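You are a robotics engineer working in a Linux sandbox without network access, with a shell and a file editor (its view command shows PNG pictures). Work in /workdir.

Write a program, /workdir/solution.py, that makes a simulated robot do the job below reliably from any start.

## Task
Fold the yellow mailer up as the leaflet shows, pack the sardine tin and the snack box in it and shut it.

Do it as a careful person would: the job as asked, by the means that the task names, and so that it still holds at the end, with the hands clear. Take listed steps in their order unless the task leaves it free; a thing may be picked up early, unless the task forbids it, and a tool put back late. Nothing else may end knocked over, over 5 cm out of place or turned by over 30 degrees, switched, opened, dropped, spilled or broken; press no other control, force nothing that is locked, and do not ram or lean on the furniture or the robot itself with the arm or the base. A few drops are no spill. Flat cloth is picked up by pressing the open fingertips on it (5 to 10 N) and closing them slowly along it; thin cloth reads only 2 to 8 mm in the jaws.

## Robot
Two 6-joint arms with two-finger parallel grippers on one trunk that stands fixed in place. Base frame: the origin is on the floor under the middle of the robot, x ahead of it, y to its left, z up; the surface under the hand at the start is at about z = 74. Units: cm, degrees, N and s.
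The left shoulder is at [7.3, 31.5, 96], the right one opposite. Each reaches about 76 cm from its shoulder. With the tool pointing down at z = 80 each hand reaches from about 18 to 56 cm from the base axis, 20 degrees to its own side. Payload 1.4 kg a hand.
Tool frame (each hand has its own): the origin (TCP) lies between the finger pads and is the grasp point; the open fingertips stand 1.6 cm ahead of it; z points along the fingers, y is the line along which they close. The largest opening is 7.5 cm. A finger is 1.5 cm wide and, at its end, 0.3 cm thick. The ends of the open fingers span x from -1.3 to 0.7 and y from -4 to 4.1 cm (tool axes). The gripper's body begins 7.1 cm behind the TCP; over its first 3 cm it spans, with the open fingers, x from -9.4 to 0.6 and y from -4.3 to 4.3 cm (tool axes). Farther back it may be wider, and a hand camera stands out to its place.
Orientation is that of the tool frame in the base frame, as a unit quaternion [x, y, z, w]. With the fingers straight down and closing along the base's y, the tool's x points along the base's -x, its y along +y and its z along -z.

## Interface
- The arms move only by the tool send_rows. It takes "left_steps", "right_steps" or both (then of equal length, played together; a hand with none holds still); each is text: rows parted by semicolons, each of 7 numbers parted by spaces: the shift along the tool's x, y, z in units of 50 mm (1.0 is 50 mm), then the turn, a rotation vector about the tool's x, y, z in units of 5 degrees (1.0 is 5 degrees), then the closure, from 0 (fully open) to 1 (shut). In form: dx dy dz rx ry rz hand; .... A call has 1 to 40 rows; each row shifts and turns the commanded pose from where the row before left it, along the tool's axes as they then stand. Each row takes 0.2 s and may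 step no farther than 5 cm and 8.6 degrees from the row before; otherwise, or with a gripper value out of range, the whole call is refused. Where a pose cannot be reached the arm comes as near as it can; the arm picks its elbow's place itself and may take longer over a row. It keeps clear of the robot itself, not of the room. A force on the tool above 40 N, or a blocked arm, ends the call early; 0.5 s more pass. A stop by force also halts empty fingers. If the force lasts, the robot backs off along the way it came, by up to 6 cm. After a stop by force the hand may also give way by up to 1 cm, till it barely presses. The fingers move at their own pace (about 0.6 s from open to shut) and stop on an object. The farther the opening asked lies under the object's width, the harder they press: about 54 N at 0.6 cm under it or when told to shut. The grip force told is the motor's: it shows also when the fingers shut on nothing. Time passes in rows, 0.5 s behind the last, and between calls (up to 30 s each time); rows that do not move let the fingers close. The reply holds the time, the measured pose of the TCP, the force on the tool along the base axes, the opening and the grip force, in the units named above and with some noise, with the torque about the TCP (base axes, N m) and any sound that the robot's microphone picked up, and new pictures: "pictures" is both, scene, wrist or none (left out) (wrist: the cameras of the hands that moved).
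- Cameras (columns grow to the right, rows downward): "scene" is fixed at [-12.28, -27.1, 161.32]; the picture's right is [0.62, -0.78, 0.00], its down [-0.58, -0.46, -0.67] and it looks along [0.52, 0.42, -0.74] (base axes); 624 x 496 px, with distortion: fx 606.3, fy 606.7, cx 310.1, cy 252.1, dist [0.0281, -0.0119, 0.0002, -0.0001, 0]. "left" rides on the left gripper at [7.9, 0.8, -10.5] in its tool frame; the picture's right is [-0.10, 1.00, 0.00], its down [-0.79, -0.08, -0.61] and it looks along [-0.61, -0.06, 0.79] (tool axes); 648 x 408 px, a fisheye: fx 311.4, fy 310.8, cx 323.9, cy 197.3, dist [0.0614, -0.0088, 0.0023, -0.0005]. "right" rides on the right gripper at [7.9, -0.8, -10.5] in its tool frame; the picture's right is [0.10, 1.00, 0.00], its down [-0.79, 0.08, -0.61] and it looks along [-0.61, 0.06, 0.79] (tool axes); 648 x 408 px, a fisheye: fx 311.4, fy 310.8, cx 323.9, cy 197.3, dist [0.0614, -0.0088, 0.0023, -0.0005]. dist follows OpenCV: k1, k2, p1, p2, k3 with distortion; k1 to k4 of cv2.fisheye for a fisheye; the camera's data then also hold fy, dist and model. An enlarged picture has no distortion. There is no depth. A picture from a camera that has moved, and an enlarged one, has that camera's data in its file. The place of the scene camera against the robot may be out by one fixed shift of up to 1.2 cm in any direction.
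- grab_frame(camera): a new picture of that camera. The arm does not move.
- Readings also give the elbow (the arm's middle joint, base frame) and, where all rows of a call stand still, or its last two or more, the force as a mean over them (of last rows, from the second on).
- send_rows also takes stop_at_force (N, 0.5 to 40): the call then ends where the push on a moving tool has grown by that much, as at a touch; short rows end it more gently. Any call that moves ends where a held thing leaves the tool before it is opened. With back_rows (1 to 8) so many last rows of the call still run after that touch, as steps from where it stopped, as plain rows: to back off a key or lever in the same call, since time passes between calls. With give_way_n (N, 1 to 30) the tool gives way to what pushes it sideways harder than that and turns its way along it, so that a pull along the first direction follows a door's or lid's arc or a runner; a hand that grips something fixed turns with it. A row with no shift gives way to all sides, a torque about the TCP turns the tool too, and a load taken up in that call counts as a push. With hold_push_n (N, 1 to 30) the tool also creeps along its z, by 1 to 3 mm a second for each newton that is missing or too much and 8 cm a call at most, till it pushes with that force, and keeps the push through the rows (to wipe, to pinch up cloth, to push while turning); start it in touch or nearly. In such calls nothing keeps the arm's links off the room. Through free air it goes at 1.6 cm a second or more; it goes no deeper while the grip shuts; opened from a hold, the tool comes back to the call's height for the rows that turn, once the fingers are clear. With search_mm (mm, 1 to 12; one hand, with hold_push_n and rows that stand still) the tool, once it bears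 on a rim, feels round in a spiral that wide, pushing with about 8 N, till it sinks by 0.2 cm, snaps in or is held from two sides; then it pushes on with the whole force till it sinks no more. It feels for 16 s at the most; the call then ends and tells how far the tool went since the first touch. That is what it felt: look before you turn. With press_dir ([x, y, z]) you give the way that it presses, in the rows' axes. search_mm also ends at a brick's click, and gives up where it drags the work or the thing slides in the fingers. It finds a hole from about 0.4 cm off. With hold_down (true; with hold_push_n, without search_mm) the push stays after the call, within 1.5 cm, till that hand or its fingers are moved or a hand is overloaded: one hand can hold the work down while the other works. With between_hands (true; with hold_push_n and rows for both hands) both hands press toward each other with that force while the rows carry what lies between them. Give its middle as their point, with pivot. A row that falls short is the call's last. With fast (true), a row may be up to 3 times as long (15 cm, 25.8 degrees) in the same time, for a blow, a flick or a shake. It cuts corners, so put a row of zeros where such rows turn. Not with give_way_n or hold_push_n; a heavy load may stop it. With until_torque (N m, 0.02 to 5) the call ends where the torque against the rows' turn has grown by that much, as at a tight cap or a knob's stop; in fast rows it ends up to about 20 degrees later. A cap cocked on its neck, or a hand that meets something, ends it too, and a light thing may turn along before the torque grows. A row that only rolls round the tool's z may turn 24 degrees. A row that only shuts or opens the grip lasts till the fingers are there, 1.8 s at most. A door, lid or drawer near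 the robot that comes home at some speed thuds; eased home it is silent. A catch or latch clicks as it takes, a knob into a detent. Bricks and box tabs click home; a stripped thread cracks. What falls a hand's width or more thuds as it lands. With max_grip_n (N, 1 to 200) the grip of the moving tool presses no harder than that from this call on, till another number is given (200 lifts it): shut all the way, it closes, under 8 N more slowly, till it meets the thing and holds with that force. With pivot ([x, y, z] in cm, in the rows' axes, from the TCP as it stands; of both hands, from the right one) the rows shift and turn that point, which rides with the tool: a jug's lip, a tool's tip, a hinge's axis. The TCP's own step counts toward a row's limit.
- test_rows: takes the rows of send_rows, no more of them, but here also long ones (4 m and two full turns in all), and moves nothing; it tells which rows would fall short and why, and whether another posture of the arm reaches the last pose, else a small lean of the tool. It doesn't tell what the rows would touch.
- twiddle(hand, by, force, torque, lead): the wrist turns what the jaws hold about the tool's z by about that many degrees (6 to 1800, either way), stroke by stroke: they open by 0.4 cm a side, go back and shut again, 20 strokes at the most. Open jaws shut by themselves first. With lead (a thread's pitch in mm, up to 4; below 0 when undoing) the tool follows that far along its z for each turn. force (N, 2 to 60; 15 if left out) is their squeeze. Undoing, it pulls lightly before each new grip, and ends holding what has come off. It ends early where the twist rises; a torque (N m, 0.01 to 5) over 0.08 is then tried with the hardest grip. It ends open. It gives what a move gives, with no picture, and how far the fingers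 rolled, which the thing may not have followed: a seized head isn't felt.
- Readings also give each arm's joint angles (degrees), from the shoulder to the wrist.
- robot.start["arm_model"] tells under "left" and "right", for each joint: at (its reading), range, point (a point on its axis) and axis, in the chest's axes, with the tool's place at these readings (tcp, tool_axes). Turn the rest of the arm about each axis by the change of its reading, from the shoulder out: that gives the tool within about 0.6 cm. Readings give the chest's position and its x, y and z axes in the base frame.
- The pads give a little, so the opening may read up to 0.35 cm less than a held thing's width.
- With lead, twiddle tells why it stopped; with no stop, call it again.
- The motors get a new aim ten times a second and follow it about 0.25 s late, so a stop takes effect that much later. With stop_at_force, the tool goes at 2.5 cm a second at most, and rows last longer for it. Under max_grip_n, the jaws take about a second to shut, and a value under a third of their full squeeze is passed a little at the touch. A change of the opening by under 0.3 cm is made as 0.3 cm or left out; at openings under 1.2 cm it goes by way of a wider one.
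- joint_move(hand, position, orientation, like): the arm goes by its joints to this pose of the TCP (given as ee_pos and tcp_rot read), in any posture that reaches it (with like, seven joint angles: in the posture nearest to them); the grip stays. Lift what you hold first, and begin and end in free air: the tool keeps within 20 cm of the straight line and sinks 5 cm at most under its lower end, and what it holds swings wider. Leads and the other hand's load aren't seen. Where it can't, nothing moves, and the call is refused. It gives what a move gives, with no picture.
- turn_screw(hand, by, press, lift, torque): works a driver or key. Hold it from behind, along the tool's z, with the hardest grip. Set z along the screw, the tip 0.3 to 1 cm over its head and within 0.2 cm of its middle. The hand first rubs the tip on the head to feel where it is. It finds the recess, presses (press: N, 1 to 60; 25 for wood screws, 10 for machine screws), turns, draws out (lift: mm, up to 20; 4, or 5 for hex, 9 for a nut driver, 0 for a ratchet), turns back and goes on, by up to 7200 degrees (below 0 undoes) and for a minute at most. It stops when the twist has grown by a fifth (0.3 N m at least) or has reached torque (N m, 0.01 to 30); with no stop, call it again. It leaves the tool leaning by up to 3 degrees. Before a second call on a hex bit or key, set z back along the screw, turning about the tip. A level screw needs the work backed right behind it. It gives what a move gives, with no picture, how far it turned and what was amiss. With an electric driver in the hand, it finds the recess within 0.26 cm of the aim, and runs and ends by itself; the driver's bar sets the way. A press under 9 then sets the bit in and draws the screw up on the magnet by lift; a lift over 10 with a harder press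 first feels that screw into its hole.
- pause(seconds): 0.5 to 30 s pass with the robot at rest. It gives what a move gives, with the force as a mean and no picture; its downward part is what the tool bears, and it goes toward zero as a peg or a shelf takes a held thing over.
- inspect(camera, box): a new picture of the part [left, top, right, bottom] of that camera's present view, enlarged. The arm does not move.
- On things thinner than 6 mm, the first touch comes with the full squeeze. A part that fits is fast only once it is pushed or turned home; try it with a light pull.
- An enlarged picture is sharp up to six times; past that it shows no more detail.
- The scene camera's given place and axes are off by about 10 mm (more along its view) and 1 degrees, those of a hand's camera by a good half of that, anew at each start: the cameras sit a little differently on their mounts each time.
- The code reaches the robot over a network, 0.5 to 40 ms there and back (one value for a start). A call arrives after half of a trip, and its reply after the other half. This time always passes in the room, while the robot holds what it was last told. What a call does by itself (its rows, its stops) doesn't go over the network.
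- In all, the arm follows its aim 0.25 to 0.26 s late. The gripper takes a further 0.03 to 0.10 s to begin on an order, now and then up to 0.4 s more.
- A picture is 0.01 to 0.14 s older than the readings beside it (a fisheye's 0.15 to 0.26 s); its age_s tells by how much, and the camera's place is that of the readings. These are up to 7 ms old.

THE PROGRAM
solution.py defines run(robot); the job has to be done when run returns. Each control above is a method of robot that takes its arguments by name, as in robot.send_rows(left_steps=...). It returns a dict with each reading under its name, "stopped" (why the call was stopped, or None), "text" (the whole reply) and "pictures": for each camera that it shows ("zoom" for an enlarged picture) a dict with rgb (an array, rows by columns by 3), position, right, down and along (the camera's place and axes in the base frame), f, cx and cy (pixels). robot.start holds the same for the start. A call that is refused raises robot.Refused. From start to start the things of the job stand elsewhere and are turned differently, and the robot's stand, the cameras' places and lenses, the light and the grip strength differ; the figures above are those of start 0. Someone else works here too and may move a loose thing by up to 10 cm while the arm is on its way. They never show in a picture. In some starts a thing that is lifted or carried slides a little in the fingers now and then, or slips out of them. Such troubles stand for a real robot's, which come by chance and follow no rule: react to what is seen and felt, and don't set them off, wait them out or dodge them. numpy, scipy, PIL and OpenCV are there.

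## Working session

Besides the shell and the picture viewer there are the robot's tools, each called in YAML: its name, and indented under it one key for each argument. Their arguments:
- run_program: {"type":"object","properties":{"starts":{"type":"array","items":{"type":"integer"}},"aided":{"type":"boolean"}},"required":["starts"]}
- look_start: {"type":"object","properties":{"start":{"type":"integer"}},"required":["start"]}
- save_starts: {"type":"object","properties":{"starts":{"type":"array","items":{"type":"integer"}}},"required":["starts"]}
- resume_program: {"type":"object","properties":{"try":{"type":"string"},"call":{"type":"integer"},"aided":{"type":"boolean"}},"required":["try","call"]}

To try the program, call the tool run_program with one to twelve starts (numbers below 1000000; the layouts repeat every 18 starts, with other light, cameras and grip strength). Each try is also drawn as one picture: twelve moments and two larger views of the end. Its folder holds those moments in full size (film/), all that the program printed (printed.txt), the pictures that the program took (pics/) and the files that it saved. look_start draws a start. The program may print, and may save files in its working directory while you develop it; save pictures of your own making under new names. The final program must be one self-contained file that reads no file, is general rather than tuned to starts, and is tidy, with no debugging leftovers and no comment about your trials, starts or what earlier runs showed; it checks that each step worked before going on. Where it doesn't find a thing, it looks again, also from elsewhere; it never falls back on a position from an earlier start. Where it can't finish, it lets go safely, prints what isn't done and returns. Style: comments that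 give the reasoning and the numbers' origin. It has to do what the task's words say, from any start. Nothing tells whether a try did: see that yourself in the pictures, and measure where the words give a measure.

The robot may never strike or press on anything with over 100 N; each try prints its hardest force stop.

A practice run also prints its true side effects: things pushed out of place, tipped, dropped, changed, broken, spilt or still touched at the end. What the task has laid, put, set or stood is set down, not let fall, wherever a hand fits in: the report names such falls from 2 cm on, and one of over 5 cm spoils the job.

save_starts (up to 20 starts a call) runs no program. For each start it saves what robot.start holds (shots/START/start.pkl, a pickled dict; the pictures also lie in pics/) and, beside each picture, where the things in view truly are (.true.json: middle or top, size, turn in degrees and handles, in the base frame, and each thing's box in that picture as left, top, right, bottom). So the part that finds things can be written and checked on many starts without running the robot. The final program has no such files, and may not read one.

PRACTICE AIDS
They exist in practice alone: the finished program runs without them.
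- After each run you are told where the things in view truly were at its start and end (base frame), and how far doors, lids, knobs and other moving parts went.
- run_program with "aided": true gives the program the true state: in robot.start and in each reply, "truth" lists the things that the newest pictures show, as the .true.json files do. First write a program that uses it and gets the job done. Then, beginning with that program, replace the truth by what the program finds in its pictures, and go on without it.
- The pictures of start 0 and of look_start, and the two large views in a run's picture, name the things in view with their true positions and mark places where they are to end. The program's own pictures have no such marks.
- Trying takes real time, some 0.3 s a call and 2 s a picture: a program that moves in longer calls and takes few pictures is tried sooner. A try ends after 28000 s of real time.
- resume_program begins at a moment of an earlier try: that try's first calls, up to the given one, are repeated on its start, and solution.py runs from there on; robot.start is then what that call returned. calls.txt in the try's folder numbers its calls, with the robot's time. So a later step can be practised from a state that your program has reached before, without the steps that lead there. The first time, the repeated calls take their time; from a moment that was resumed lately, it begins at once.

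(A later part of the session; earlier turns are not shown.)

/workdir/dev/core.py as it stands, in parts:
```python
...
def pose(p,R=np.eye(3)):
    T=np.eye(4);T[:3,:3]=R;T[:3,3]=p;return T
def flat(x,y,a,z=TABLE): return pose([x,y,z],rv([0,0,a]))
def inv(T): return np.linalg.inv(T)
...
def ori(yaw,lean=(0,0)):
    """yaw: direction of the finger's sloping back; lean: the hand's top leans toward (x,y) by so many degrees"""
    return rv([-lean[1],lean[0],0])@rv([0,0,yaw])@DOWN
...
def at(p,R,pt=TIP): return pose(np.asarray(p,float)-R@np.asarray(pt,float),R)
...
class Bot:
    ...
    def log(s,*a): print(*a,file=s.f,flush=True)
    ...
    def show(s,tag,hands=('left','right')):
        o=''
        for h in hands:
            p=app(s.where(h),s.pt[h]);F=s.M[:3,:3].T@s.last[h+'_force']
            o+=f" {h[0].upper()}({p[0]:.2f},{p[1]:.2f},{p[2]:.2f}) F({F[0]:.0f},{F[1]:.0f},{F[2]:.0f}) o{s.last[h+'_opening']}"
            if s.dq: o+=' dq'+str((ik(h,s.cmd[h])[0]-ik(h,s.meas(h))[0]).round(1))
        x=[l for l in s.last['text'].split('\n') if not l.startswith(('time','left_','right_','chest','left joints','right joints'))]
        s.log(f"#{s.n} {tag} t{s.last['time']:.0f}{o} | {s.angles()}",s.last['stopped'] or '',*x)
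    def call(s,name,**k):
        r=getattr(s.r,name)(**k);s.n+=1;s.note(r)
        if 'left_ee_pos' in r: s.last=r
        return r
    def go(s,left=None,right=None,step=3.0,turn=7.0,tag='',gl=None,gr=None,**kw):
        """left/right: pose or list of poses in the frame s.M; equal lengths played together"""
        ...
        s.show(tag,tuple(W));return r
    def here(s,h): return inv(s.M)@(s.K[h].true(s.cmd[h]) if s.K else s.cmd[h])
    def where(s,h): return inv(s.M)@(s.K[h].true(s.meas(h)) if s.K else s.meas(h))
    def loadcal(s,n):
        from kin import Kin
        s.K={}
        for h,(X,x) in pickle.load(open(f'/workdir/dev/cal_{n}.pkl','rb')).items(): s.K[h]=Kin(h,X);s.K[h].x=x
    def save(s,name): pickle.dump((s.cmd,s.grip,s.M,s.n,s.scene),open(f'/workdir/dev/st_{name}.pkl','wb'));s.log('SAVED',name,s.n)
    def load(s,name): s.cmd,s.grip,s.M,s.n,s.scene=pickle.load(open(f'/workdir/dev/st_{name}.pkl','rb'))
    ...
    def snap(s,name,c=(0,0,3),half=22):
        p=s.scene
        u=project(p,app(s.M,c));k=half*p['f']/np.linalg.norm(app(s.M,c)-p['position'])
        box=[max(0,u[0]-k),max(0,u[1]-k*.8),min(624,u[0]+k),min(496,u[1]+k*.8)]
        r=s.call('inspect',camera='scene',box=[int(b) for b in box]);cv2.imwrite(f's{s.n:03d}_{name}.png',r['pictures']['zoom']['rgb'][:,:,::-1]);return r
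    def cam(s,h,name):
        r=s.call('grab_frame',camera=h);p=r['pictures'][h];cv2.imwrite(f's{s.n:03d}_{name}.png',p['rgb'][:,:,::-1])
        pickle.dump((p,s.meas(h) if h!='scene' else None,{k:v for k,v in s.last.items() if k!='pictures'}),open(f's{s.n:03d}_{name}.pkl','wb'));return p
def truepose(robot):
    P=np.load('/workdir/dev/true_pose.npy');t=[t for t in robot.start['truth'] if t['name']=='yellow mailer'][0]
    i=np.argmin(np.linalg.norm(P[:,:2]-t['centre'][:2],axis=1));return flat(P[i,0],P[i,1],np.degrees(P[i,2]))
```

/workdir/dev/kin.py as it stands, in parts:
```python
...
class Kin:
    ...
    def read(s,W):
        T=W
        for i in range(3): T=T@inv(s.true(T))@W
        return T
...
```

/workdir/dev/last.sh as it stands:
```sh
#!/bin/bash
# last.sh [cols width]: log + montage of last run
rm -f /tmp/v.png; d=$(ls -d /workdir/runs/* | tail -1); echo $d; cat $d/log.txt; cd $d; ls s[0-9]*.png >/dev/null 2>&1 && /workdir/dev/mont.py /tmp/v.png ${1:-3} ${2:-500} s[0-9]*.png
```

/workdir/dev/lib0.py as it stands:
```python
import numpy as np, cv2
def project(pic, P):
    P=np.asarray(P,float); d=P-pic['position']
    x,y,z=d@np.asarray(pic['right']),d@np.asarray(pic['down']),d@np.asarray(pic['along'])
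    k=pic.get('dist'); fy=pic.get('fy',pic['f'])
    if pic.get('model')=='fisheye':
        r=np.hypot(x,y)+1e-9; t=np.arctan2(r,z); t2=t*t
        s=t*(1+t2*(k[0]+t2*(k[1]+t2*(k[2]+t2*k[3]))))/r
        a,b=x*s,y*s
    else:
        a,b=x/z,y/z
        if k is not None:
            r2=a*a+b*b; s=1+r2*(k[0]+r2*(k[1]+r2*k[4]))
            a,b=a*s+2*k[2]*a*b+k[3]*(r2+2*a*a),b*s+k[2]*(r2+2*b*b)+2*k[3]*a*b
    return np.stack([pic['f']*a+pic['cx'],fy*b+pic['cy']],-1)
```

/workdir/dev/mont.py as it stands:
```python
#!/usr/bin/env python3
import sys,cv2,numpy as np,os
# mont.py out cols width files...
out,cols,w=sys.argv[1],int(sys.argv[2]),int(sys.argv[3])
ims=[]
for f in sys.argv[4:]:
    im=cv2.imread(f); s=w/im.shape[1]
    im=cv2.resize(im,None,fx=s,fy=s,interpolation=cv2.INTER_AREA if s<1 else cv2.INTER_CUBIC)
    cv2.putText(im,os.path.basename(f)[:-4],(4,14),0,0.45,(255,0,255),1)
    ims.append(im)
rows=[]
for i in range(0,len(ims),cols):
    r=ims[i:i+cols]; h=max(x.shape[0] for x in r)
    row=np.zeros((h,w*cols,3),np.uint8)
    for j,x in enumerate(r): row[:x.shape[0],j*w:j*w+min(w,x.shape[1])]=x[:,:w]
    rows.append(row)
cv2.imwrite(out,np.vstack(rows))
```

resume_program:
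  try: "014_start15"
  call: 21
  aided: true

```text
start 15: the program ran to its end; ended at 26 s after 5 calls; force stops 0; side effects: mailer is still touched; picture: runs/016_start15/film.png
truly, at the start (base frame, cm): yellow mailer middle [41.2, 0.2, 74.1], turned -81.0 degrees; sardine tin middle [54.1, 31.5, 75.0], turned -29.0 degrees; yellow mailer inside top [41.6, 0.2, 74.3], turned -81.0 degrees; snack box middle [59.5, -28.3, 75.0], turned 142.0 degrees; saltine stack middle [50.2, 48.2, 78.3], turned -83.0 degrees; tomato paste can middle [50.2, 57.0, 78.3], turned -83.0 degrees; saltine stack middle [59.0, 57.0, 78.3], turned -97.0 degrees; salsa jar middle [59.0, 48.2, 78.0], turned -97.0 degrees; drying sachet pack middle [54.2, -51.0, 79.2], turned -83.0 degrees; storage caddy middle [56.2, 74.5, 77.0], turned -90.0 degrees; yellow mailer left inner wall middle [38.1, 20.4, 74.1], turned to 0.0 degrees (shut 90.0, open 0.0); tomato paste can middle [67.8, 48.2, 78.3], turned -97.0 degrees; salsa jar middle [67.8, 57.0, 78.0], turned -83.0 degrees; yellow mailer right inner wall middle [44.4, -20.0, 74.1], turned to 0.0 degrees (shut 90.0, open 0.0); yellow mailer left wall top middle [38.6, 17.0, 74.1], turned to 0.0 degrees (shut 90.0, open 0.0); yellow mailer right front ear middle [34.1, -13.8, 74.1], turned to -0.0 degrees (shut 90.0, open 0.0)
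truly, at the end (base frame, cm): yellow mailer middle [41.6, 0.1, 74.1], turned -81.0 degrees; sardine tin middle [54.1, 31.5, 75.0], turned -29.0 degrees; yellow mailer inside top [42.0, 0.1, 74.3], turned -81.0 degrees; snack box middle [59.5, -28.3, 75.0], turned 142.0 degrees; yellow mailer front wall middle [32.4, -1.4, 74.2], turned to 0.8 degrees (shut 90.0, open 0.0); yellow mailer back wall middle [50.8, 1.6, 74.2], turned to 0.0 degrees (shut 90.0, open 0.0); yellow mailer left front ear middle [30.5, 11.2, 74.2], turned to -0.0 degrees (shut 90.0, open 0.0); yellow mailer left back ear middle [48.6, 14.1, 74.2], turned to 0.0 degrees (shut 90.0, open 0.0); yellow mailer left outer wall middle [39.4, 13.4, 74.2], turned to 0.0 degrees (shut 90.0, open 0.0); yellow mailer lid middle [59.8, 3.0, 74.2], turned to -0.0 degrees (shut 90.0, open 0.0); yellow mailer right front ear middle [34.6, -14.0, 74.2], turned to 0.0 degrees (shut 90.0, open 0.0); yellow mailer left wall top middle [38.8, 16.8, 74.2], turned to -0.0 degrees (shut 90.0, open 0.0); yellow mailer right back ear middle [52.7, -11.0, 74.2], turned to 0.0 degrees (shut 90.0, open 0.0); yellow mailer right outer wall middle [43.7, -13.3, 74.2], turned to 0.0 degrees (shut 90.0, open 0.0); yellow mailer left lid wing middle [58.0, 14.4, 74.2], turned to 0.0 degrees (shut 90.0, open 0.0); yellow mailer left inner wall middle [38.3, 20.2, 74.2], turned to -0.0 degrees (shut 90.0, open 0.0)
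truly, parts that move: yellow mailer left inner wall turns from 90 (shut) to 0 (open) degrees: 0 at the start, 0 to 0 on the way, -0 at the end; yellow mailer right inner wall turns from 90 (shut) to 0 (open) degrees: 0 at the start, 0 to 0 on the way, 0 at the end; yellow mailer left wall top turns from 90 (shut) to 0 (open) degrees: 0 at the start, 0 to 0 on the way, -0 at the end; yellow mailer right front ear turns from 90 (shut) to 0 (open) degrees: -0 at the start, -0 to -0 on the way, 0 at the end; yellow mailer front wall turns from 90 (shut) to 0 (open) degrees: 4.5 at the start, 0.8 to 4.5 on the way, 0.8 at the end; yellow mailer back wall turns from 90 (shut) to 0 (open) degrees: 0 at the start, 0 to 0 on the way, 0 at the end; yellow mailer left front ear turns from 90 (shut) to 0 (open) degrees: 0 at the start, 0 to 0 on the way, -0 at the end; yellow mailer left back ear turns from 90 (shut) to 0 (open) degrees: 0 at the start, 0 to 0 on the way, 0 at the end
```

```bash
cd /workdir; dev/last.sh 2 700
```

```text
/workdir/runs/016_start15
#0 start t20 L(4.34,1.59,0.27) F(-1,2,13) o0.0 dq[-0.1  4.   1.4 -4.6 -0.1  0. ] R(-11.84,1.49,0.75) F(-3,1,-1) o7.5 dq[-0.8 -2.6 -1.4 -0.1 -3.  -1.3] | FW=4 M=[41.5, 0.1, 74.2],9,t0 
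#1 z4 t22 R(-11.83,1.49,0.76) F(-3,1,-3) o7.5 dq[-0.8 -3.7 -2.   1.7 -3.  -1.3] | FW=4 M=[41.6, 0.1, 74.2],9,t0 
#2 z5 t23 R(-11.83,1.49,0.77) F(-2,-1,-1) o7.5 dq[-0.8 -4.8 -2.8  3.5 -3.  -1.3] | FW=4 M=[41.6, 0.1, 74.2],9,t0 
time: 23.2
left_ee_pos: [45.13, 1.67, 76.06]
left_tcp_rot: [0.423, 0.902, -0.058, 0.067]
left_force: [-1.4, 2.2, 12.8]
left_moment: [0.15, 0.16, -0.04]
left_opening: 0.0
left_grasp_force: 42.3
left_joint angles: [35.4, 60.8, 0.0, 62.5, 47.9, 84.8, -14.5]
left_elbow: [26.4, 15.5, 108.9]
right_ee_pos: [31.71, 1.06, 77.02]
right_tcp_rot: [0.737, -0.67, 0.032, -0.079]
right_force: [-2.0, -0.9, -1.1]
right_moment: [0.11, 0.01, -0.01]
right_opening: 7.5
right_grasp_force: 0.1
right_joint angles: [56.4, 41.6, 0.0, 97.9, 32.0, 95.0, -39.4]
right_elbow: [16.8, -13.71, 115.7]
right joints allow a turn about the tool's z of: [0.0, -70.0]
chest position: [-0.02, -0.01, 95.99]
chest axes: [[1.0, 0.0, 0.0003], [0.0, 1.0, 0.0], [-0.0003, 0.0, 1.0]] {'stopped': None, 'time': 23.2, 'left_ee_pos': [45.13, 1.67, 76.06], 'left_tcp_rot': [0.423, 0.902, -0.058, 0.067], 'left_force': [-1.4, 2.2, 12.8], 'left_moment': [0.15, 0.16, -0.04], 'left_opening': 0.0, 'left_grasp_force': 42.3, 'left_joint angles': [35.4, 60.8, 0.0, 62.5, 47.9, 84.8, -14.5], 'left_elbow': [26.4, 15.5, 108.9], 'right_ee_pos': [31.71, 1.06, 77.02], 'right_tcp_rot': [0.737, -0.67, 0.032, -0.079], 'right_force': [-2.0, -0.9, -1.1], 'right_moment': [0.11, 0.01, -0.01], 'right_opening': 7.5, 'right_grasp_force': 0.1, 'right_joint angles': [56.4, 41.6, 0.0, 97.9, 32.0, 95.0, -39.4], 'right_elbow': [16.8, -13.71, 115.7], "right joints allow a turn about the tool's z of": [0.0, -70.0], 'chest position': [-0.02, -0.01, 95.99], 'chest axes': [[1.0, 0.0, 0.0003], [0.0, 1.0, 0.0], [-0.0003, 0.0, 1.0]]}
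#3 back t26 R(-12.18,1.73,1.57) F(2,2,-0) o7.5 dq[-0.1 -4.3 -2.   5.6 -0.3 -0.2] | FW=1 M=[41.6, 0.1, 74.1],9,t0 
```

```bash
cd /workdir; python3 - <<'E'
s=open('dev/core.py').read()
s=s.replace("    def here(s,h)","""    def test(s,left=None,right=None):
        k={}
        for h,T in(('left',left),('right',right)):
            if T is None: continue
            T=s.K[h].read(s.M@T) if s.K else s.M@T;D=inv(s.cmd[h])@T
            k[h+'_steps']=' '.join(f'{v:.4f}' for v in[*D[:3,3]/5,*Rot.from_matrix(D[:3,:3]).as_rotvec(degrees=True)/5,s.grip[h]])
        try: return s.r.test_rows(**k)
        except s.r.Refused as e: return {'text':'REFUSED '+str(e)}
    def here(s,h)""")
open('dev/core.py','w').write(s)
E
cat > dev/exp.py <<'E'
from core import *
def run(robot):
    b=Bot(robot);b.M=flat(*np.load('/workdir/dev/true_pose.npy')[15]*[1,1,180/np.pi]);b.loadcal(15)
    import time
    for d in([0,0,5],[3,0,0],[-3,0,0],[0,3,0],[0,-3,0],[0,-3,5],[0,-30,5]):
        t=time.time();r=b.test(right=pose(d)@b.here('right'));b.log(d,round(time.time()-t,2),r)
    b.log(robot.start.keys())
    b.log(pickle.load(open('/workdir/shots/15/start.pkl','rb'))['arm_model'])
E
```

```text
(no output)
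```

resume_program:
  try: "014_start15"
  call: 21

```text
start 15: the program ran to its end; ended at 21 s after 7 calls; force stops 0; side effects: mailer is still touched; mailer front is still touched; picture: runs/017_start15/film.png
truly, at the start (base frame, cm): yellow mailer middle [41.2, 0.2, 74.1], turned -81.0 degrees; sardine tin middle [54.1, 31.5, 75.0], turned -29.0 degrees; yellow mailer inside top [41.6, 0.2, 74.3], turned -81.0 degrees; snack box middle [59.5, -28.3, 75.0], turned 142.0 degrees; saltine stack middle [50.2, 48.2, 78.3], turned -83.0 degrees; tomato paste can middle [50.2, 57.0, 78.3], turned -83.0 degrees; saltine stack middle [59.0, 57.0, 78.3], turned -97.0 degrees; salsa jar middle [59.0, 48.2, 78.0], turned -97.0 degrees; drying sachet pack middle [54.2, -51.0, 79.2], turned -83.0 degrees; storage caddy middle [56.2, 74.5, 77.0], turned -90.0 degrees; yellow mailer left inner wall middle [38.1, 20.4, 74.1], turned to 0.0 degrees (shut 90.0, open 0.0); tomato paste can middle [67.8, 48.2, 78.3], turned -97.0 degrees; salsa jar middle [67.8, 57.0, 78.0], turned -83.0 degrees; yellow mailer right inner wall middle [44.4, -20.0, 74.1], turned to 0.0 degrees (shut 90.0, open 0.0); yellow mailer left wall top middle [38.6, 17.0, 74.1], turned to 0.0 degrees (shut 90.0, open 0.0); yellow mailer right front ear middle [34.1, -13.8, 74.1], turned to -0.0 degrees (shut 90.0, open 0.0)
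truly, at the end (base frame, cm): yellow mailer middle [41.5, 0.1, 74.2], turned -81.0 degrees; sardine tin middle [54.1, 31.5, 75.0], turned -29.0 degrees; yellow mailer inside top [41.9, 0.1, 74.3], turned -81.0 degrees; snack box middle [59.5, -28.3, 75.0], turned 142.0 degrees; yellow mailer front wall middle [32.4, -1.4, 74.4], turned to 4.5 degrees (shut 90.0, open 0.0); yellow mailer back wall middle [50.7, 1.6, 74.2], turned to 0.0 degrees (shut 90.0, open 0.0); yellow mailer left front ear middle [30.5, 11.2, 74.4], turned to 0.0 degrees (shut 90.0, open 0.0); yellow mailer left back ear middle [48.6, 14.1, 74.2], turned to 0.0 degrees (shut 90.0, open 0.0); yellow mailer left outer wall middle [39.4, 13.4, 74.2], turned to 0.0 degrees (shut 90.0, open 0.0); yellow mailer lid middle [59.8, 3.0, 74.2], turned to -0.0 degrees (shut 90.0, open 0.0); yellow mailer right front ear middle [34.5, -14.0, 74.4], turned to 0.0 degrees (shut 90.0, open 0.0); yellow mailer left wall top middle [38.8, 16.8, 74.2], turned to -0.0 degrees (shut 90.0, open 0.0); yellow mailer right back ear middle [52.6, -11.0, 74.2], turned to 0.0 degrees (shut 90.0, open 0.0); yellow mailer right outer wall middle [43.7, -13.3, 74.2], turned to 0.0 degrees (shut 90.0, open 0.0); yellow mailer left lid wing middle [58.0, 14.4, 74.2], turned to 0.0 degrees (shut 90.0, open 0.0); yellow mailer left inner wall middle [38.3, 20.2, 74.2], turned to -0.0 degrees (shut 90.0, open 0.0)
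truly, parts that move: yellow mailer left inner wall turns from 90 (shut) to 0 (open) degrees: 0 at the start, 0 to 0 on the way, -0 at the end; yellow mailer right inner wall turns from 90 (shut) to 0 (open) degrees: 0 at the start, 0 to 0 on the way, 0 at the end; yellow mailer left wall top turns from 90 (shut) to 0 (open) degrees: 0 at the start, 0 to 0 on the way, -0 at the end; yellow mailer right front ear turns from 90 (shut) to 0 (open) degrees: -0 at the start, -0 to -0 on the way, 0 at the end; yellow mailer front wall turns from 90 (shut) to 0 (open) degrees: 4.5 at the start, 4.5 to 4.5 on the way, 4.5 at the end; yellow mailer back wall turns from 90 (shut) to 0 (open) degrees: 0 at the start, 0 to 0 on the way, 0 at the end; yellow mailer left front ear turns from 90 (shut) to 0 (open) degrees: 0 at the start, 0 to 0 on the way, 0 at the end; yellow mailer left back ear turns from 90 (shut) to 0 (open) degrees: 0 at the start, 0 to 0 on the way, 0 at the end
```

```bash
cd /workdir; dev/last.sh 2 700
```

```text
/workdir/runs/017_start15
[0, 0, 5] 0.37 {'stopped': None, 'text': 'right hand would fall short: row 1 (row 1: the arm would meet the other arm; short by 5.1 cm and 0.0 degrees; no clear posture reaches the last pose from here; it does with the tool turned by [3.0, -30.0, -2.0] degrees about the base axes)', 'right hand would fall short': 'row 1 (row 1: the arm would meet the other arm; short by 5.1 cm and 0.0 degrees; no clear posture reaches the last pose from here; it does with the tool turned by [3.0, -30.0, -2.0] degrees about the base axes)', 'pictures': {}}
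[3, 0, 0] 0.05 {'stopped': None, 'text': 'right hand would fall short: row 1 (row 1: the arm would meet the other arm; short by 3.1 cm and 0.0 degrees; no clear posture reaches the last pose from here; it does with the tool turned by [2.0, -15.0, -1.0] degrees about the base axes)', 'right hand would fall short': 'row 1 (row 1: the arm would meet the other arm; short by 3.1 cm and 0.0 degrees; no clear posture reaches the last pose from here; it does with the tool turned by [2.0, -15.0, -1.0] degrees about the base axes)', 'pictures': {}}
[-3, 0, 0] 0.05 {'stopped': None, 'text': 'every row is in reach', 'every row is in reach': '', 'pictures': {}}
[0, 3, 0] 0.06 {'stopped': None, 'text': 'right hand would fall short: row 1 (row 1: the arm would meet the other arm; short by 3.1 cm and 0.0 degrees; no clear posture reaches the last pose from here; it does with the tool turned by [2.0, -15.0, -1.0] degrees about the base axes)', 'right hand would fall short': 'row 1 (row 1: the arm would meet the other arm; short by 3.1 cm and 0.0 degrees; no clear posture reaches the last pose from here; it does with the tool turned by [2.0, -15.0, -1.0] degrees about the base axes)', 'pictures': {}}
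[0, -3, 0] 0.04 {'stopped': None, 'text': 'every row is in reach', 'every row is in reach': '', 'pictures': {}}
[0, -3, 5] 0.05 {'stopped': None, 'text': 'right hand would fall short: row 1 (row 1: the arm would meet the other arm; short by 5.9 cm and 0.0 degrees; no clear posture reaches the last pose from here; it does with the tool turned by [2.0, -15.0, -1.0] degrees about the base axes)', 'right hand would fall short': 'row 1 (row 1: the arm would meet the other arm; short by 5.9 cm and 0.0 degrees; no clear posture reaches the last pose from here; it does with the tool turned by [2.0, -15.0, -1.0] degrees about the base axes)', 'pictures': {}}
[0, -30, 5] 0.06 {'stopped': None, 'text': 'every row is in reach', 'every row is in reach': '', 'pictures': {}}
dict_keys(['stopped', 'text', 'time', 'left_ee_pos', 'left_tcp_rot', 'left_force', 'left_moment', 'left_opening', 'left_grasp_force', 'left_joint angles', 'left_elbow', 'right_ee_pos', 'right_tcp_rot', 'right_force', 'right_moment', 'right_opening', 'right_grasp_force', 'right_joint angles', 'right_elbow', "right joints allow a turn about the tool's z of", 'chest position', 'chest axes', 'pictures', 'arm_model'])
{'left': {'at': [-36.55, 24.95, 0.0, 80.55, 73.94, 90.53, -36.53], 'range': [[-148.0, 173.0], [-88.0, 118.0], [0.0, 0.0], [2.0, 175.0], [-88.0, 88.0], [2.0, 178.0], [-118.0, 118.0]], 'point': [[6.0, 30.0, -4.09], [7.61, 31.19, 0.0], [7.61, 31.19, 0.0], [16.55, 37.82, 23.94], [36.81, 52.83, 23.17], [40.04, 55.23, 15.81], [36.87, 52.93, 12.24]], 'axis': [[0.0, 0.0, -1.0], [-0.5955, 0.8034, 0.0], [0.0, 0.0, 0.0], [-0.5955, 0.8034, 0.0], [-0.5955, 0.8034, 0.0], [0.8033, 0.5954, 0.0098], [-0.0023, -0.0133, 0.9999]], 'slides': [False, False, False, False, False, False, False], 'tcp': [32.51, 53.1, -0.87], 'tool_axes':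 [[-1.0, -0.0003, -0.0024], [-0.0003, 0.9999, 0.0133], [0.0023, 0.0133, -0.9999]]}, 'right': {'at': [-32.27, 4.53, 0.0, 93.0, 82.0, 90.53, -32.28], 'range': [[-148.0, 173.0], [-88.0, 118.0], [0.0, 0.0], [2.0, 175.0], [-88.0, 88.0], [2.0, 178.0], [-118.0, 118.0]], 'point': [[6.0, -30.0, -4.09], [7.69, -31.07, 0.0], [7.69, -31.07, 0.0], [9.46, -32.18, 26.32], [30.66, -45.57, 29.06], [34.05, -47.71, 21.69], [30.72, -45.65, 18.13]], 'axis': [[0.0, 0.0, 1.0], [0.5339, 0.8455, 0.0], [0.0, 0.0, 0.0], [0.5339, 0.8455, 0.0], [0.5339, 0.8455, 0.0], [-0.8455, 0.5339, -0.0083], [0.0021, -0.0122, -0.9999]], 'slides': [False, False, False, False, False, False, False], 'tcp': [26.34, -45.81, 5.02], 'tool_axes': [[-1.0, -0.0002, -0.0021], [-0.0002, 0.9999, -0.0122], [0.0021, -0.0122, -0.9999]]}}
```

```bash
cd /workdir
cat > dev/exp.py <<'E'
from core import *
def run(robot):
    b=Bot(robot);b.M=truepose(robot);b.loadcal(15)
    RL=ori(-20,(10,15));RR=ori(90,(-12,-12));pt=[0.1,3.75,1.6];b.pt['right']=pt;b.dq=True
    y=-4
    b.go(left=at([3,3,12],RL),right=at([-14,y,10],RR,pt),gl=1,gr=0,step=4.5)
    b.go(left=at([3,0,2],RL),right=at([-13.2,y,2],RR,pt))
    b.go(left=at([3,0,.3],RL),step=1,tag='touch')
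    b.go(left=at([3,0,-3.5],RL),step=1,tag='hold')
    for z in(0.4,-.1): b.go(right=at([-13,y,z],RR,pt),step=1,tag=f'z{z}')
    b.go(right=at([-10,y,-.1],RR,pt),step=1,tag=f'x')
    for z in(.6,1.2,2,3,4):
        b.go(right=at([-10,y,z],RR,pt),step=1,tag=f'z{z}')
    b.snap('edge',(-10,y,1),12);b.cam('right','R');b.save('a')
E
```

```text
(no output)
```

run_program:
  starts: [15]
  aided: true

```text
start 15: the program ran to its end; ended at 14 s after 14 calls; force stops 0; side effects: mailer is still touched; picture: runs/018_start15/film.png
truly, at the start (base frame, cm): yellow mailer middle [41.2, 0.2, 74.1], turned -81.0 degrees; sardine tin middle [54.1, 31.5, 75.0], turned -29.0 degrees; yellow mailer inside top [41.6, 0.2, 74.3], turned -81.0 degrees; snack box middle [59.5, -28.3, 75.0], turned 142.0 degrees; saltine stack middle [50.2, 48.2, 78.3], turned -83.0 degrees; tomato paste can middle [50.2, 57.0, 78.3], turned -83.0 degrees; saltine stack middle [59.0, 57.0, 78.3], turned -97.0 degrees; salsa jar middle [59.0, 48.2, 78.0], turned -97.0 degrees; drying sachet pack middle [54.2, -51.0, 79.2], turned -83.0 degrees; storage caddy middle [56.2, 74.5, 77.0], turned -90.0 degrees; yellow mailer left inner wall middle [38.1, 20.4, 74.1], turned to 0.0 degrees (shut 90.0, open 0.0); tomato paste can middle [67.8, 48.2, 78.3], turned -97.0 degrees; salsa jar middle [67.8, 57.0, 78.0], turned -83.0 degrees; yellow mailer right inner wall middle [44.4, -20.0, 74.1], turned to 0.0 degrees (shut 90.0, open 0.0); yellow mailer left wall top middle [38.6, 17.0, 74.1], turned to 0.0 degrees (shut 90.0, open 0.0); yellow mailer right front ear middle [34.1, -13.8, 74.1], turned to -0.0 degrees (shut 90.0, open 0.0)
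truly, at the end (base frame, cm): yellow mailer middle [41.4, 0.1, 74.1], turned -81.0 degrees; sardine tin middle [54.1, 31.5, 75.0], turned -29.0 degrees; yellow mailer inside top [41.8, 0.1, 74.3], turned -81.0 degrees; snack box middle [59.5, -28.3, 75.0], turned 142.0 degrees; yellow mailer back wall middle [50.6, 1.6, 74.2], turned to 0.0 degrees (shut 90.0, open 0.0); yellow mailer front wall middle [32.3, -1.4, 74.2], turned to 1.1 degrees (shut 90.0, open 0.0); yellow mailer right front ear middle [34.4, -14.0, 74.2], turned to 0.0 degrees (shut 90.0, open 0.0); yellow mailer right outer wall middle [43.6, -13.3, 74.2], turned to 0.0 degrees (shut 90.0, open 0.0); yellow mailer left outer wall middle [39.3, 13.4, 74.2], turned to 0.0 degrees (shut 90.0, open 0.0); yellow mailer left back ear middle [48.4, 14.1, 74.2], turned to 0.0 degrees (shut 90.0, open 0.0); yellow mailer right back ear middle [52.5, -11.0, 74.2], turned to 0.0 degrees (shut 90.0, open 0.0); yellow mailer lid middle [59.7, 3.0, 74.2], turned to -0.0 degrees (shut 90.0, open 0.0); yellow mailer right wall top middle [44.2, -16.7, 74.2], turned to -0.0 degrees (shut 90.0, open 0.0); yellow mailer left wall top middle [38.7, 16.8, 74.2], turned to 0.0 degrees (shut 90.0, open 0.0); yellow mailer left front ear middle [30.3, 11.2, 74.2], turned to 0.0 degrees (shut 90.0, open 0.0); yellow mailer left lid wing middle [57.9, 14.4, 74.2], turned to 0.0 degrees (shut 90.0, open 0.0)
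truly, parts that move: yellow mailer left inner wall turns from 90 (shut) to 0 (open) degrees: 0 at the start, 0 to 0 on the way, 0 at the end; yellow mailer right inner wall turns from 90 (shut) to 0 (open) degrees: 0 at the start, 0 to 0 on the way, -0 at the end; yellow mailer left wall top turns from 90 (shut) to 0 (open) degrees: 0 at the start, 0 to 0 on the way, 0 at the end; yellow mailer right front ear turns from 90 (shut) to 0 (open) degrees: -0 at the start, -0 to -0 on the way, 0 at the end; yellow mailer front wall turns from 90 (shut) to 0 (open) degrees: 0 at the start, 0 to 1.4 on the way, 1.1 at the end; yellow mailer back wall turns from 90 (shut) to 0 (open) degrees: -0 at the start, -0 to -0 on the way, 0 at the end; yellow mailer left outer wall turns from 90 (shut) to 0 (open) degrees: 0 at the start, 0 to 0 on the way, 0 at the end; yellow mailer left back ear turns from 90 (shut) to 0 (open) degrees: 0 at the start, 0 to 0 on the way, 0 at the end
```

```bash
cd /workdir; dev/last.sh 2 700
```

```text
/workdir/runs/018_start15
#1  t4 L(3.14,2.86,12.17) F(-8,6,-1) o0.0 dq[ 0.2 -0.1  0.8 -0.2 -0.3  0. ] R(-14.13,-4.15,9.97) F(-2,-3,1) o7.5 dq[-0.1  0.4 -0.5  0.2  0.4 -0.6] |  M=[41.2, 0.2, 74.1],9,t0 
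#2  t5 L(2.82,0.11,2.00) F(-5,4,1) o0.0 dq[ 0.1  0.4 -0.7  0.1 -0.2  0.1] R(-13.27,-3.90,2.22) F(-1,1,2) o7.5 dq[-0.3  0.4  0.  -0.3  0.3 -0.5] |  M=[41.2, 0.2, 74.1],9,t0 
#3 touch t6 L(3.08,0.04,0.58) F(-7,5,2) o0.0 dq[-0.   0.2  0.3 -0.5 -0.2 -0. ] |  M=[41.2, 0.2, 74.1],9,t0 
#4 hold t7 L(3.05,-0.13,0.24) F(-4,6,12) o0.0 dq[-0.5  3.4  1.5 -5.2  1.6 -0. ] |  M=[41.3, 0.2, 74.1],9,t0 
#5 z0.4 t8 R(-13.00,-3.89,0.56) F(0,0,-1) o7.5 dq[-0.2  0.3  0.1 -0.2  0.2 -0.4] |  M=[41.3, 0.2, 74.1],9,t0 
#6 z-0.1 t9 R(-13.02,-3.87,0.22) F(-1,-1,5) o7.5 dq[-0.3  0.5  0.2 -0.6  0.3 -0.4] |  M=[41.3, 0.2, 74.1],9,t0 
#7 x t10 R(-12.78,-4.01,0.19) F(-6,-1,6) o7.5 dq[-0.9  1.  -0.6 -4.7 -3.  -1.8] |  M=[41.3, 0.1, 74.1],9,t0 
#8 z0.6 t11 R(-12.03,-4.20,0.34) F(-3,-0,1) o7.5 dq[-0.4  0.1 -0.8 -2.6 -2.3 -1. ] |  M=[41.4, 0.1, 74.1],9,t0 
#9 z1.2 t12 R(-11.99,-4.25,0.48) F(-2,-1,-3) o7.5 dq[-0.3 -0.8 -0.7 -2.1 -2.2 -1. ] | FW=1 M=[41.4, 0.1, 74.1],9,t0 
#10 z2 t12 R(-10.71,-3.88,1.83) F(-2,-1,-1) o7.5 dq[-0.4 -0.4  0.3 -1.3 -0.7 -0.8] | FW=1 M=[41.4, 0.1, 74.1],9,t0 
#11 z3 t13 R(-10.38,-3.89,2.76) F(-1,0,-2) o7.5 dq[-0.2 -0.4  0.  -0.3 -0.6 -0.4] | FW=1 M=[41.4, 0.1, 74.1],9,t0 
#12 z4 t14 R(-10.38,-3.89,3.72) F(-0,1,-1) o7.5 dq[-0.1 -0.4 -0.2  0.  -0.6 -0.5] | FW=1 M=[41.4, 0.1, 74.1],9,t0 
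SAVED a 14
```

View /tmp/v.png

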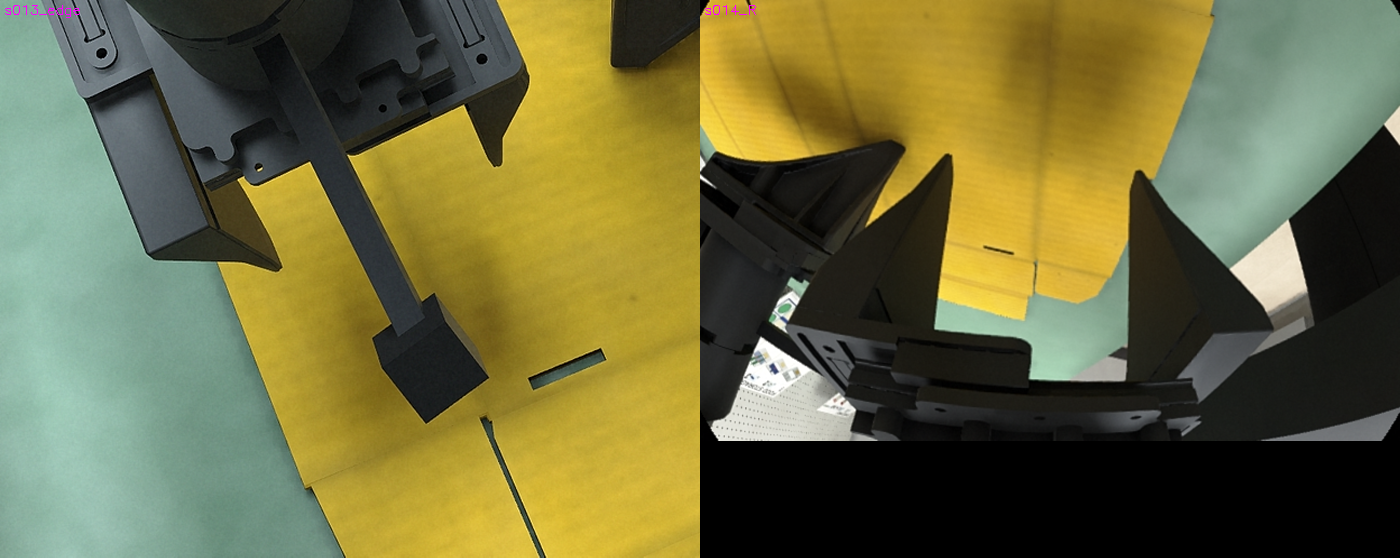

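```bash
cd /workdir; cat > dev/exp.py <<'E'
from core import *
def run(robot):
    b=Bot(robot);b.M=truepose(robot);b.loadcal(15)
    R=lambda a:ori(90,(a,0));pi=[0.1,-3.75,1.6];b.pt['right']=[0.1,3.75,1.6];b.dq=True
    y=-4;x=-5.3
    b.go(right=at([x,y,8],R(-2),pi),gr=0,step=4.5)
    b.go(right=at([x,y,1.5],R(-2),pi))
    b.go(right=at([x,y,0],R(-2),pi),step=1,tag='touch')
    b.go(right=at([x,y,-2.5],R(-2),pi),step=1,tag='press')
    b.cam('right','R0')
    b.go(gr=1,max_grip_n=6,tag='close')
    b.go(gr=1,tag='close')
    b.cam('right','R1')
    for a in(2,6,10,15,20,25):
        b.go(right=at([x,y,-2.5],R(a),pi),turn=2,tag=f'a{a}')
    b.snap('edge',(-10,y,1),12);b.cam('right','R');b.save('a')
E
```

```text
(no output)
```

run_program:
  starts: [15]
  aided: true

```text
start 15: the program ran to its end; ended at 20 s after 16 calls; force stops 0; side effects: mailer front is still touched; picture: runs/019_start15/film.png
truly, at the start (base frame, cm): yellow mailer middle [41.2, 0.2, 74.1], turned -81.0 degrees; sardine tin middle [54.1, 31.5, 75.0], turned -29.0 degrees; yellow mailer inside top [41.6, 0.2, 74.3], turned -81.0 degrees; snack box middle [59.5, -28.3, 75.0], turned 142.0 degrees; saltine stack middle [50.2, 48.2, 78.3], turned -83.0 degrees; tomato paste can middle [50.2, 57.0, 78.3], turned -83.0 degrees; saltine stack middle [59.0, 57.0, 78.3], turned -97.0 degrees; salsa jar middle [59.0, 48.2, 78.0], turned -97.0 degrees; drying sachet pack middle [54.2, -51.0, 79.2], turned -83.0 degrees; storage caddy middle [56.2, 74.5, 77.0], turned -90.0 degrees; yellow mailer left inner wall middle [38.1, 20.4, 74.1], turned to 0.0 degrees (shut 90.0, open 0.0); tomato paste can middle [67.8, 48.2, 78.3], turned -97.0 degrees; salsa jar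 middle [67.8, 57.0, 78.0], turned -83.0 degrees; yellow mailer right inner wall middle [44.4, -20.0, 74.1], turned to 0.0 degrees (shut 90.0, open 0.0); yellow mailer left wall top middle [38.6, 17.0, 74.1], turned to 0.0 degrees (shut 90.0, open 0.0); yellow mailer right front ear middle [34.1, -13.8, 74.1], turned to -0.0 degrees (shut 90.0, open 0.0)
truly, at the end (base frame, cm): yellow mailer middle [40.4, 0.1, 74.2], turned -81.0 degrees; sardine tin middle [54.1, 31.5, 75.0], turned -29.0 degrees; yellow mailer inside top [40.8, 0.2, 74.3], turned -81.0 degrees; snack box middle [59.5, -28.3, 75.0], turned 142.0 degrees; yellow mailer front wall middle [31.2, -1.3, 74.2], turned to 0.0 degrees (shut 90.0, open 0.0); yellow mailer right front ear middle [33.2, -13.9, 74.2], turned to 0.0 degrees (shut 90.0, open 0.0); yellow mailer right outer wall middle [42.4, -13.2, 74.2], turned to 0.0 degrees (shut 90.0, open 0.0); yellow mailer right wall top middle [42.9, -16.7, 74.2], turned to -0.0 degrees (shut 90.0, open 0.0); yellow mailer back wall middle [49.6, 1.5, 74.1], turned to -0.0 degrees (shut 90.0, open 0.0); yellow mailer left front ear middle [29.5, 11.3, 74.2], turned to 0.0 degrees (shut 90.0, open 0.0); yellow mailer right back ear middle [51.4, -11.1, 74.2], turned to 0.0 degrees (shut 90.0, open 0.0); yellow mailer right inner wall middle [43.4, -20.1, 74.2], turned to -0.0 degrees (shut 90.0, open 0.0); yellow mailer left outer wall middle [38.4, 13.5, 74.2], turned to 0.0 degrees (shut 90.0, open 0.0); yellow mailer left wall top middle [37.9, 16.9, 74.2], turned to 0.0 degrees (shut 90.0, open 0.0); yellow mailer left back ear middle [47.6, 14.1, 74.2], turned to 0.0 degrees (shut 90.0, open 0.0); saltine stack middle [50.2, 48.2, 78.3], turned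 -83.0 degrees
truly, parts that move: yellow mailer left inner wall turns from 90 (shut) to 0 (open) degrees: 0 at the start, 0 to 0 on the way, 0 at the end; yellow mailer right inner wall turns from 90 (shut) to 0 (open) degrees: 0 at the start, 0 to 0 on the way, -0 at the end; yellow mailer left wall top turns from 90 (shut) to 0 (open) degrees: 0 at the start, 0 to 0 on the way, 0 at the end; yellow mailer right front ear turns from 90 (shut) to 0 (open) degrees: -0 at the start, -0 to -0 on the way, 0 at the end; yellow mailer front wall turns from 90 (shut) to 0 (open) degrees: 0 at the start, 0 to 12.2 on the way, 0 at the end; yellow mailer right outer wall turns from 90 (shut) to 0 (open) degrees: 0 at the start, 0 to 0 on the way, 0 at the end; yellow mailer right wall top turns from 90 (shut) to 0 (open) degrees: 0 at the start, 0 to 0 on the way, -0 at the end; yellow mailer left front ear turns from 90 (shut) to 0 (open) degrees: -0 at the start, -0 to -0 on the way, 0 at the end
```

```bash
cd /workdir; dev/last.sh 2 700
```

```text
/workdir/runs/019_start15
#1  t4 R(-12.81,-4.12,7.79) F(-4,-3,1) o7.5 dq[ 0.2  0.4 -0.4  0.2  0.  -0.2] |  M=[41.2, 0.2, 74.1],9,t0 
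#2  t5 R(-12.65,-4.05,1.31) F(-4,-2,1) o7.5 dq[ 0.3  0.1  0.   0.   0.  -0.2] |  M=[41.2, 0.2, 74.1],9,t0 
#3 touch t6 R(-12.63,-3.97,0.08) F(-1,-1,3) o7.5 dq[ 0.2  0.5  0.2 -0.3  0.  -0.2] |  M=[41.2, 0.2, 74.2],9,t0 
#4 press t7 R(-12.65,-3.93,-0.14) F(-4,-2,15) o7.5 dq[ 0.   3.9  0.7 -4.2  0.4 -0.4] |  M=[41.2, 0.2, 74.2],9,t0 
#6 close t12 R(-12.64,-3.99,-0.11) F(-4,-2,15) o6.97 dq[ 0.   3.8  0.9 -4.6  0.5 -0.2] |  M=[41.2, 0.2, 74.2],9,t0 
#7 close t13 R(-12.64,-3.99,-0.11) F(-4,-1,15) o6.97 dq[-0.   3.8  0.9 -4.6  0.6 -0.3] |  M=[41.2, 0.2, 74.2],9,t0 
#9 a2 t14 R(-12.64,-4.06,0.24) F(-7,-2,13) o6.97 dq[-0.8  3.2  1.  -4.3  2.3 -1.2] | FW=3 M=[41.2, 0.2, 74.2],9,t0 
#10 a6 t15 R(-12.58,-4.06,0.73) F(-4,-0,13) o6.94 dq[-0.8  3.5  0.4 -3.5  2.3 -1.2] | FW=7 M=[41.2, 0.2, 74.1],9,t0 
#11 a10 t16 R(-12.50,-4.04,1.28) F(-4,-1,11) o6.94 dq[-0.6  3.2  0.8 -3.7  2.  -1.1] | FW=12 M=[41.2, 0.2, 74.1],9,t0 
#12 a15 t18 R(-11.75,-3.93,1.66) F(-3,-1,10) o5.12 dq[ 0.1  2.9  1.1 -2.5  1.3 -0.6] |  M=[41.0, 0.2, 74.2],9,t0 
#13 a20 t19 R(-11.22,-3.90,1.96) F(4,1,7) o3.35 dq[ 0.1  2.5  1.3 -1.6  1.8 -0.6] |  M=[40.8, 0.2, 74.1],9,t0 
#14 a25 t20 R(-10.95,-3.75,2.06) F(1,-1,8) o1.43 dq[-0.   2.   1.1 -0.6  1.6 -0.4] |  M=[40.4, 0.1, 74.2],9,t0 
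SAVED a 16
```

View /tmp/v.png

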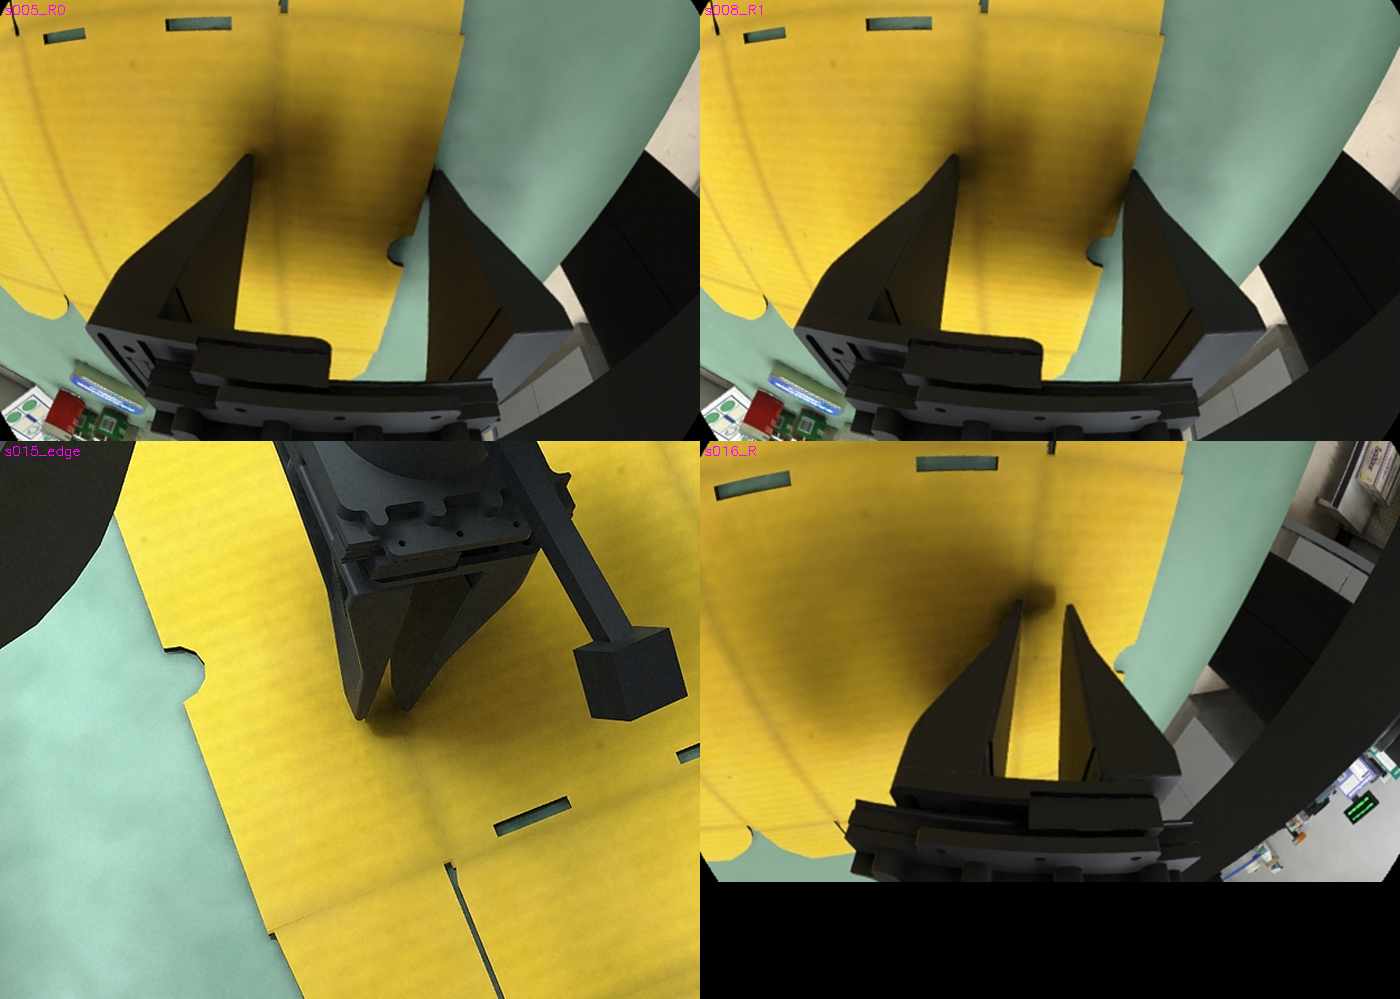

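```bash
cd /workdir; cat > dev/exp.py <<'E'
from core import *
def run(robot):
    b=Bot(robot);b.M=truepose(robot);b.loadcal(15)
    R=lambda a:ori(90,(a,0));P=lambda o:[0.1,-o/2,1.6];b.pt['right']=[0.1,3.5,1.6];b.dq=True
    y=-4;x=-5.3
    b.go(right=[at([x,y,8],R(-2),P(7.5)),at([x,y,1.5],R(-2),P(7.5))],gr=0,step=4.5)
    b.go(right=at([x,y,-4.5],R(-2),P(7.5)),step=1,tag='press')
    b.go(gr=1,max_grip_n=12,tag='close');b.log(b.last['right_grasp_force'])
    for a in(10,16,22,28):
        b.go(right=at([x,y,-4.5],R(a),P(7.5)),turn=6,tag=f'a{a}');b.log(b.last['right_grasp_force'])
    b.cam('right','R')
    b.go(gr=0,tag='open')
    b.call('pause',seconds=3);b.show('pause')
    b.snap('edge',(-10,y,1),12);b.cam('right','R');b.save('a')
E
```

```text
(no output)
```

run_program:
  starts: [15]
  aided: true

```text
start 15: the program ran to its end; ended at 20 s after 12 calls; force stops 0; side effects: mailer is still touched; picture: runs/020_start15/film.png
truly, at the start (base frame, cm): yellow mailer middle [41.2, 0.2, 74.1], turned -81.0 degrees; sardine tin middle [54.1, 31.5, 75.0], turned -29.0 degrees; yellow mailer inside top [41.6, 0.2, 74.3], turned -81.0 degrees; snack box middle [59.5, -28.3, 75.0], turned 142.0 degrees; saltine stack middle [50.2, 48.2, 78.3], turned -83.0 degrees; tomato paste can middle [50.2, 57.0, 78.3], turned -83.0 degrees; saltine stack middle [59.0, 57.0, 78.3], turned -97.0 degrees; salsa jar middle [59.0, 48.2, 78.0], turned -97.0 degrees; drying sachet pack middle [54.2, -51.0, 79.2], turned -83.0 degrees; storage caddy middle [56.2, 74.5, 77.0], turned -90.0 degrees; yellow mailer left inner wall middle [38.1, 20.4, 74.1], turned to 0.0 degrees (shut 90.0, open 0.0); tomato paste can middle [67.8, 48.2, 78.3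], turned -97.0 degrees; salsa jar middle [67.8, 57.0, 78.0], turned -83.0 degrees; yellow mailer right inner wall middle [44.4, -20.0, 74.1], turned to 0.0 degrees (shut 90.0, open 0.0); yellow mailer left wall top middle [38.6, 17.0, 74.1], turned to 0.0 degrees (shut 90.0, open 0.0); yellow mailer right front ear middle [34.1, -13.8, 74.1], turned to -0.0 degrees (shut 90.0, open 0.0)
truly, at the end (base frame, cm): yellow mailer middle [40.9, 0.2, 74.2], turned -81.0 degrees; sardine tin middle [54.1, 31.5, 75.0], turned -29.0 degrees; yellow mailer inside top [41.3, 0.2, 74.3], turned -81.0 degrees; snack box middle [59.5, -28.3, 75.0], turned 142.0 degrees; yellow mailer front wall middle [31.8, -1.2, 74.3], turned to 2.6 degrees (shut 90.0, open 0.0); yellow mailer right front ear middle [33.8, -13.8, 74.3], turned to 0.0 degrees (shut 90.0, open 0.0); yellow mailer right outer wall middle [43.0, -13.2, 74.2], turned to 0.0 degrees (shut 90.0, open 0.0); yellow mailer right wall top middle [43.5, -16.6, 74.2], turned to 0.0 degrees (shut 90.0, open 0.0); yellow mailer left front ear middle [29.9, 11.4, 74.3], turned to 0.0 degrees (shut 90.0, open 0.0); yellow mailer back wall middle [50.1, 1.6, 74.2], turned to -0.0 degrees (shut 90.0, open 0.0); yellow mailer right inner wall middle [44.0, -20.0, 74.2], turned to -0.0 degrees (shut 90.0, open 0.0); yellow mailer left outer wall middle [38.9, 13.5, 74.2], turned to 0.0 degrees (shut 90.0, open 0.0); yellow mailer right back ear middle [51.9, -11.0, 74.2], turned to 0.0 degrees (shut 90.0, open 0.0); yellow mailer left wall top middle [38.3, 17.0, 74.2], turned to -0.0 degrees (shut 90.0, open 0.0); yellow mailer left back ear middle [48.0, 14.2, 74.2], turned to 0.0 degrees (shut 90.0, open 0.0); saltine stack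 middle [50.2, 48.2, 78.3], turned -83.0 degrees
truly, parts that move: yellow mailer left inner wall turns from 90 (shut) to 0 (open) degrees: 0 at the start, 0 to 0 on the way, 0 at the end; yellow mailer right inner wall turns from 90 (shut) to 0 (open) degrees: 0 at the start, 0 to 0 on the way, -0 at the end; yellow mailer left wall top turns from 90 (shut) to 0 (open) degrees: 0 at the start, 0 to 0 on the way, -0 at the end; yellow mailer right front ear turns from 90 (shut) to 0 (open) degrees: -0 at the start, -0 to -0 on the way, 0 at the end; yellow mailer front wall turns from 90 (shut) to 0 (open) degrees: 0 at the start, 0 to 12.3 on the way, 2.6 at the end; yellow mailer right outer wall turns from 90 (shut) to 0 (open) degrees: 0 at the start, 0 to 0 on the way, 0 at the end; yellow mailer right wall top turns from 90 (shut) to 0 (open) degrees: 0 at the start, 0 to 0 on the way, 0 at the end; yellow mailer left front ear turns from 90 (shut) to 0 (open) degrees: -0 at the start, -0 to -0 on the way, 0 at the end
```

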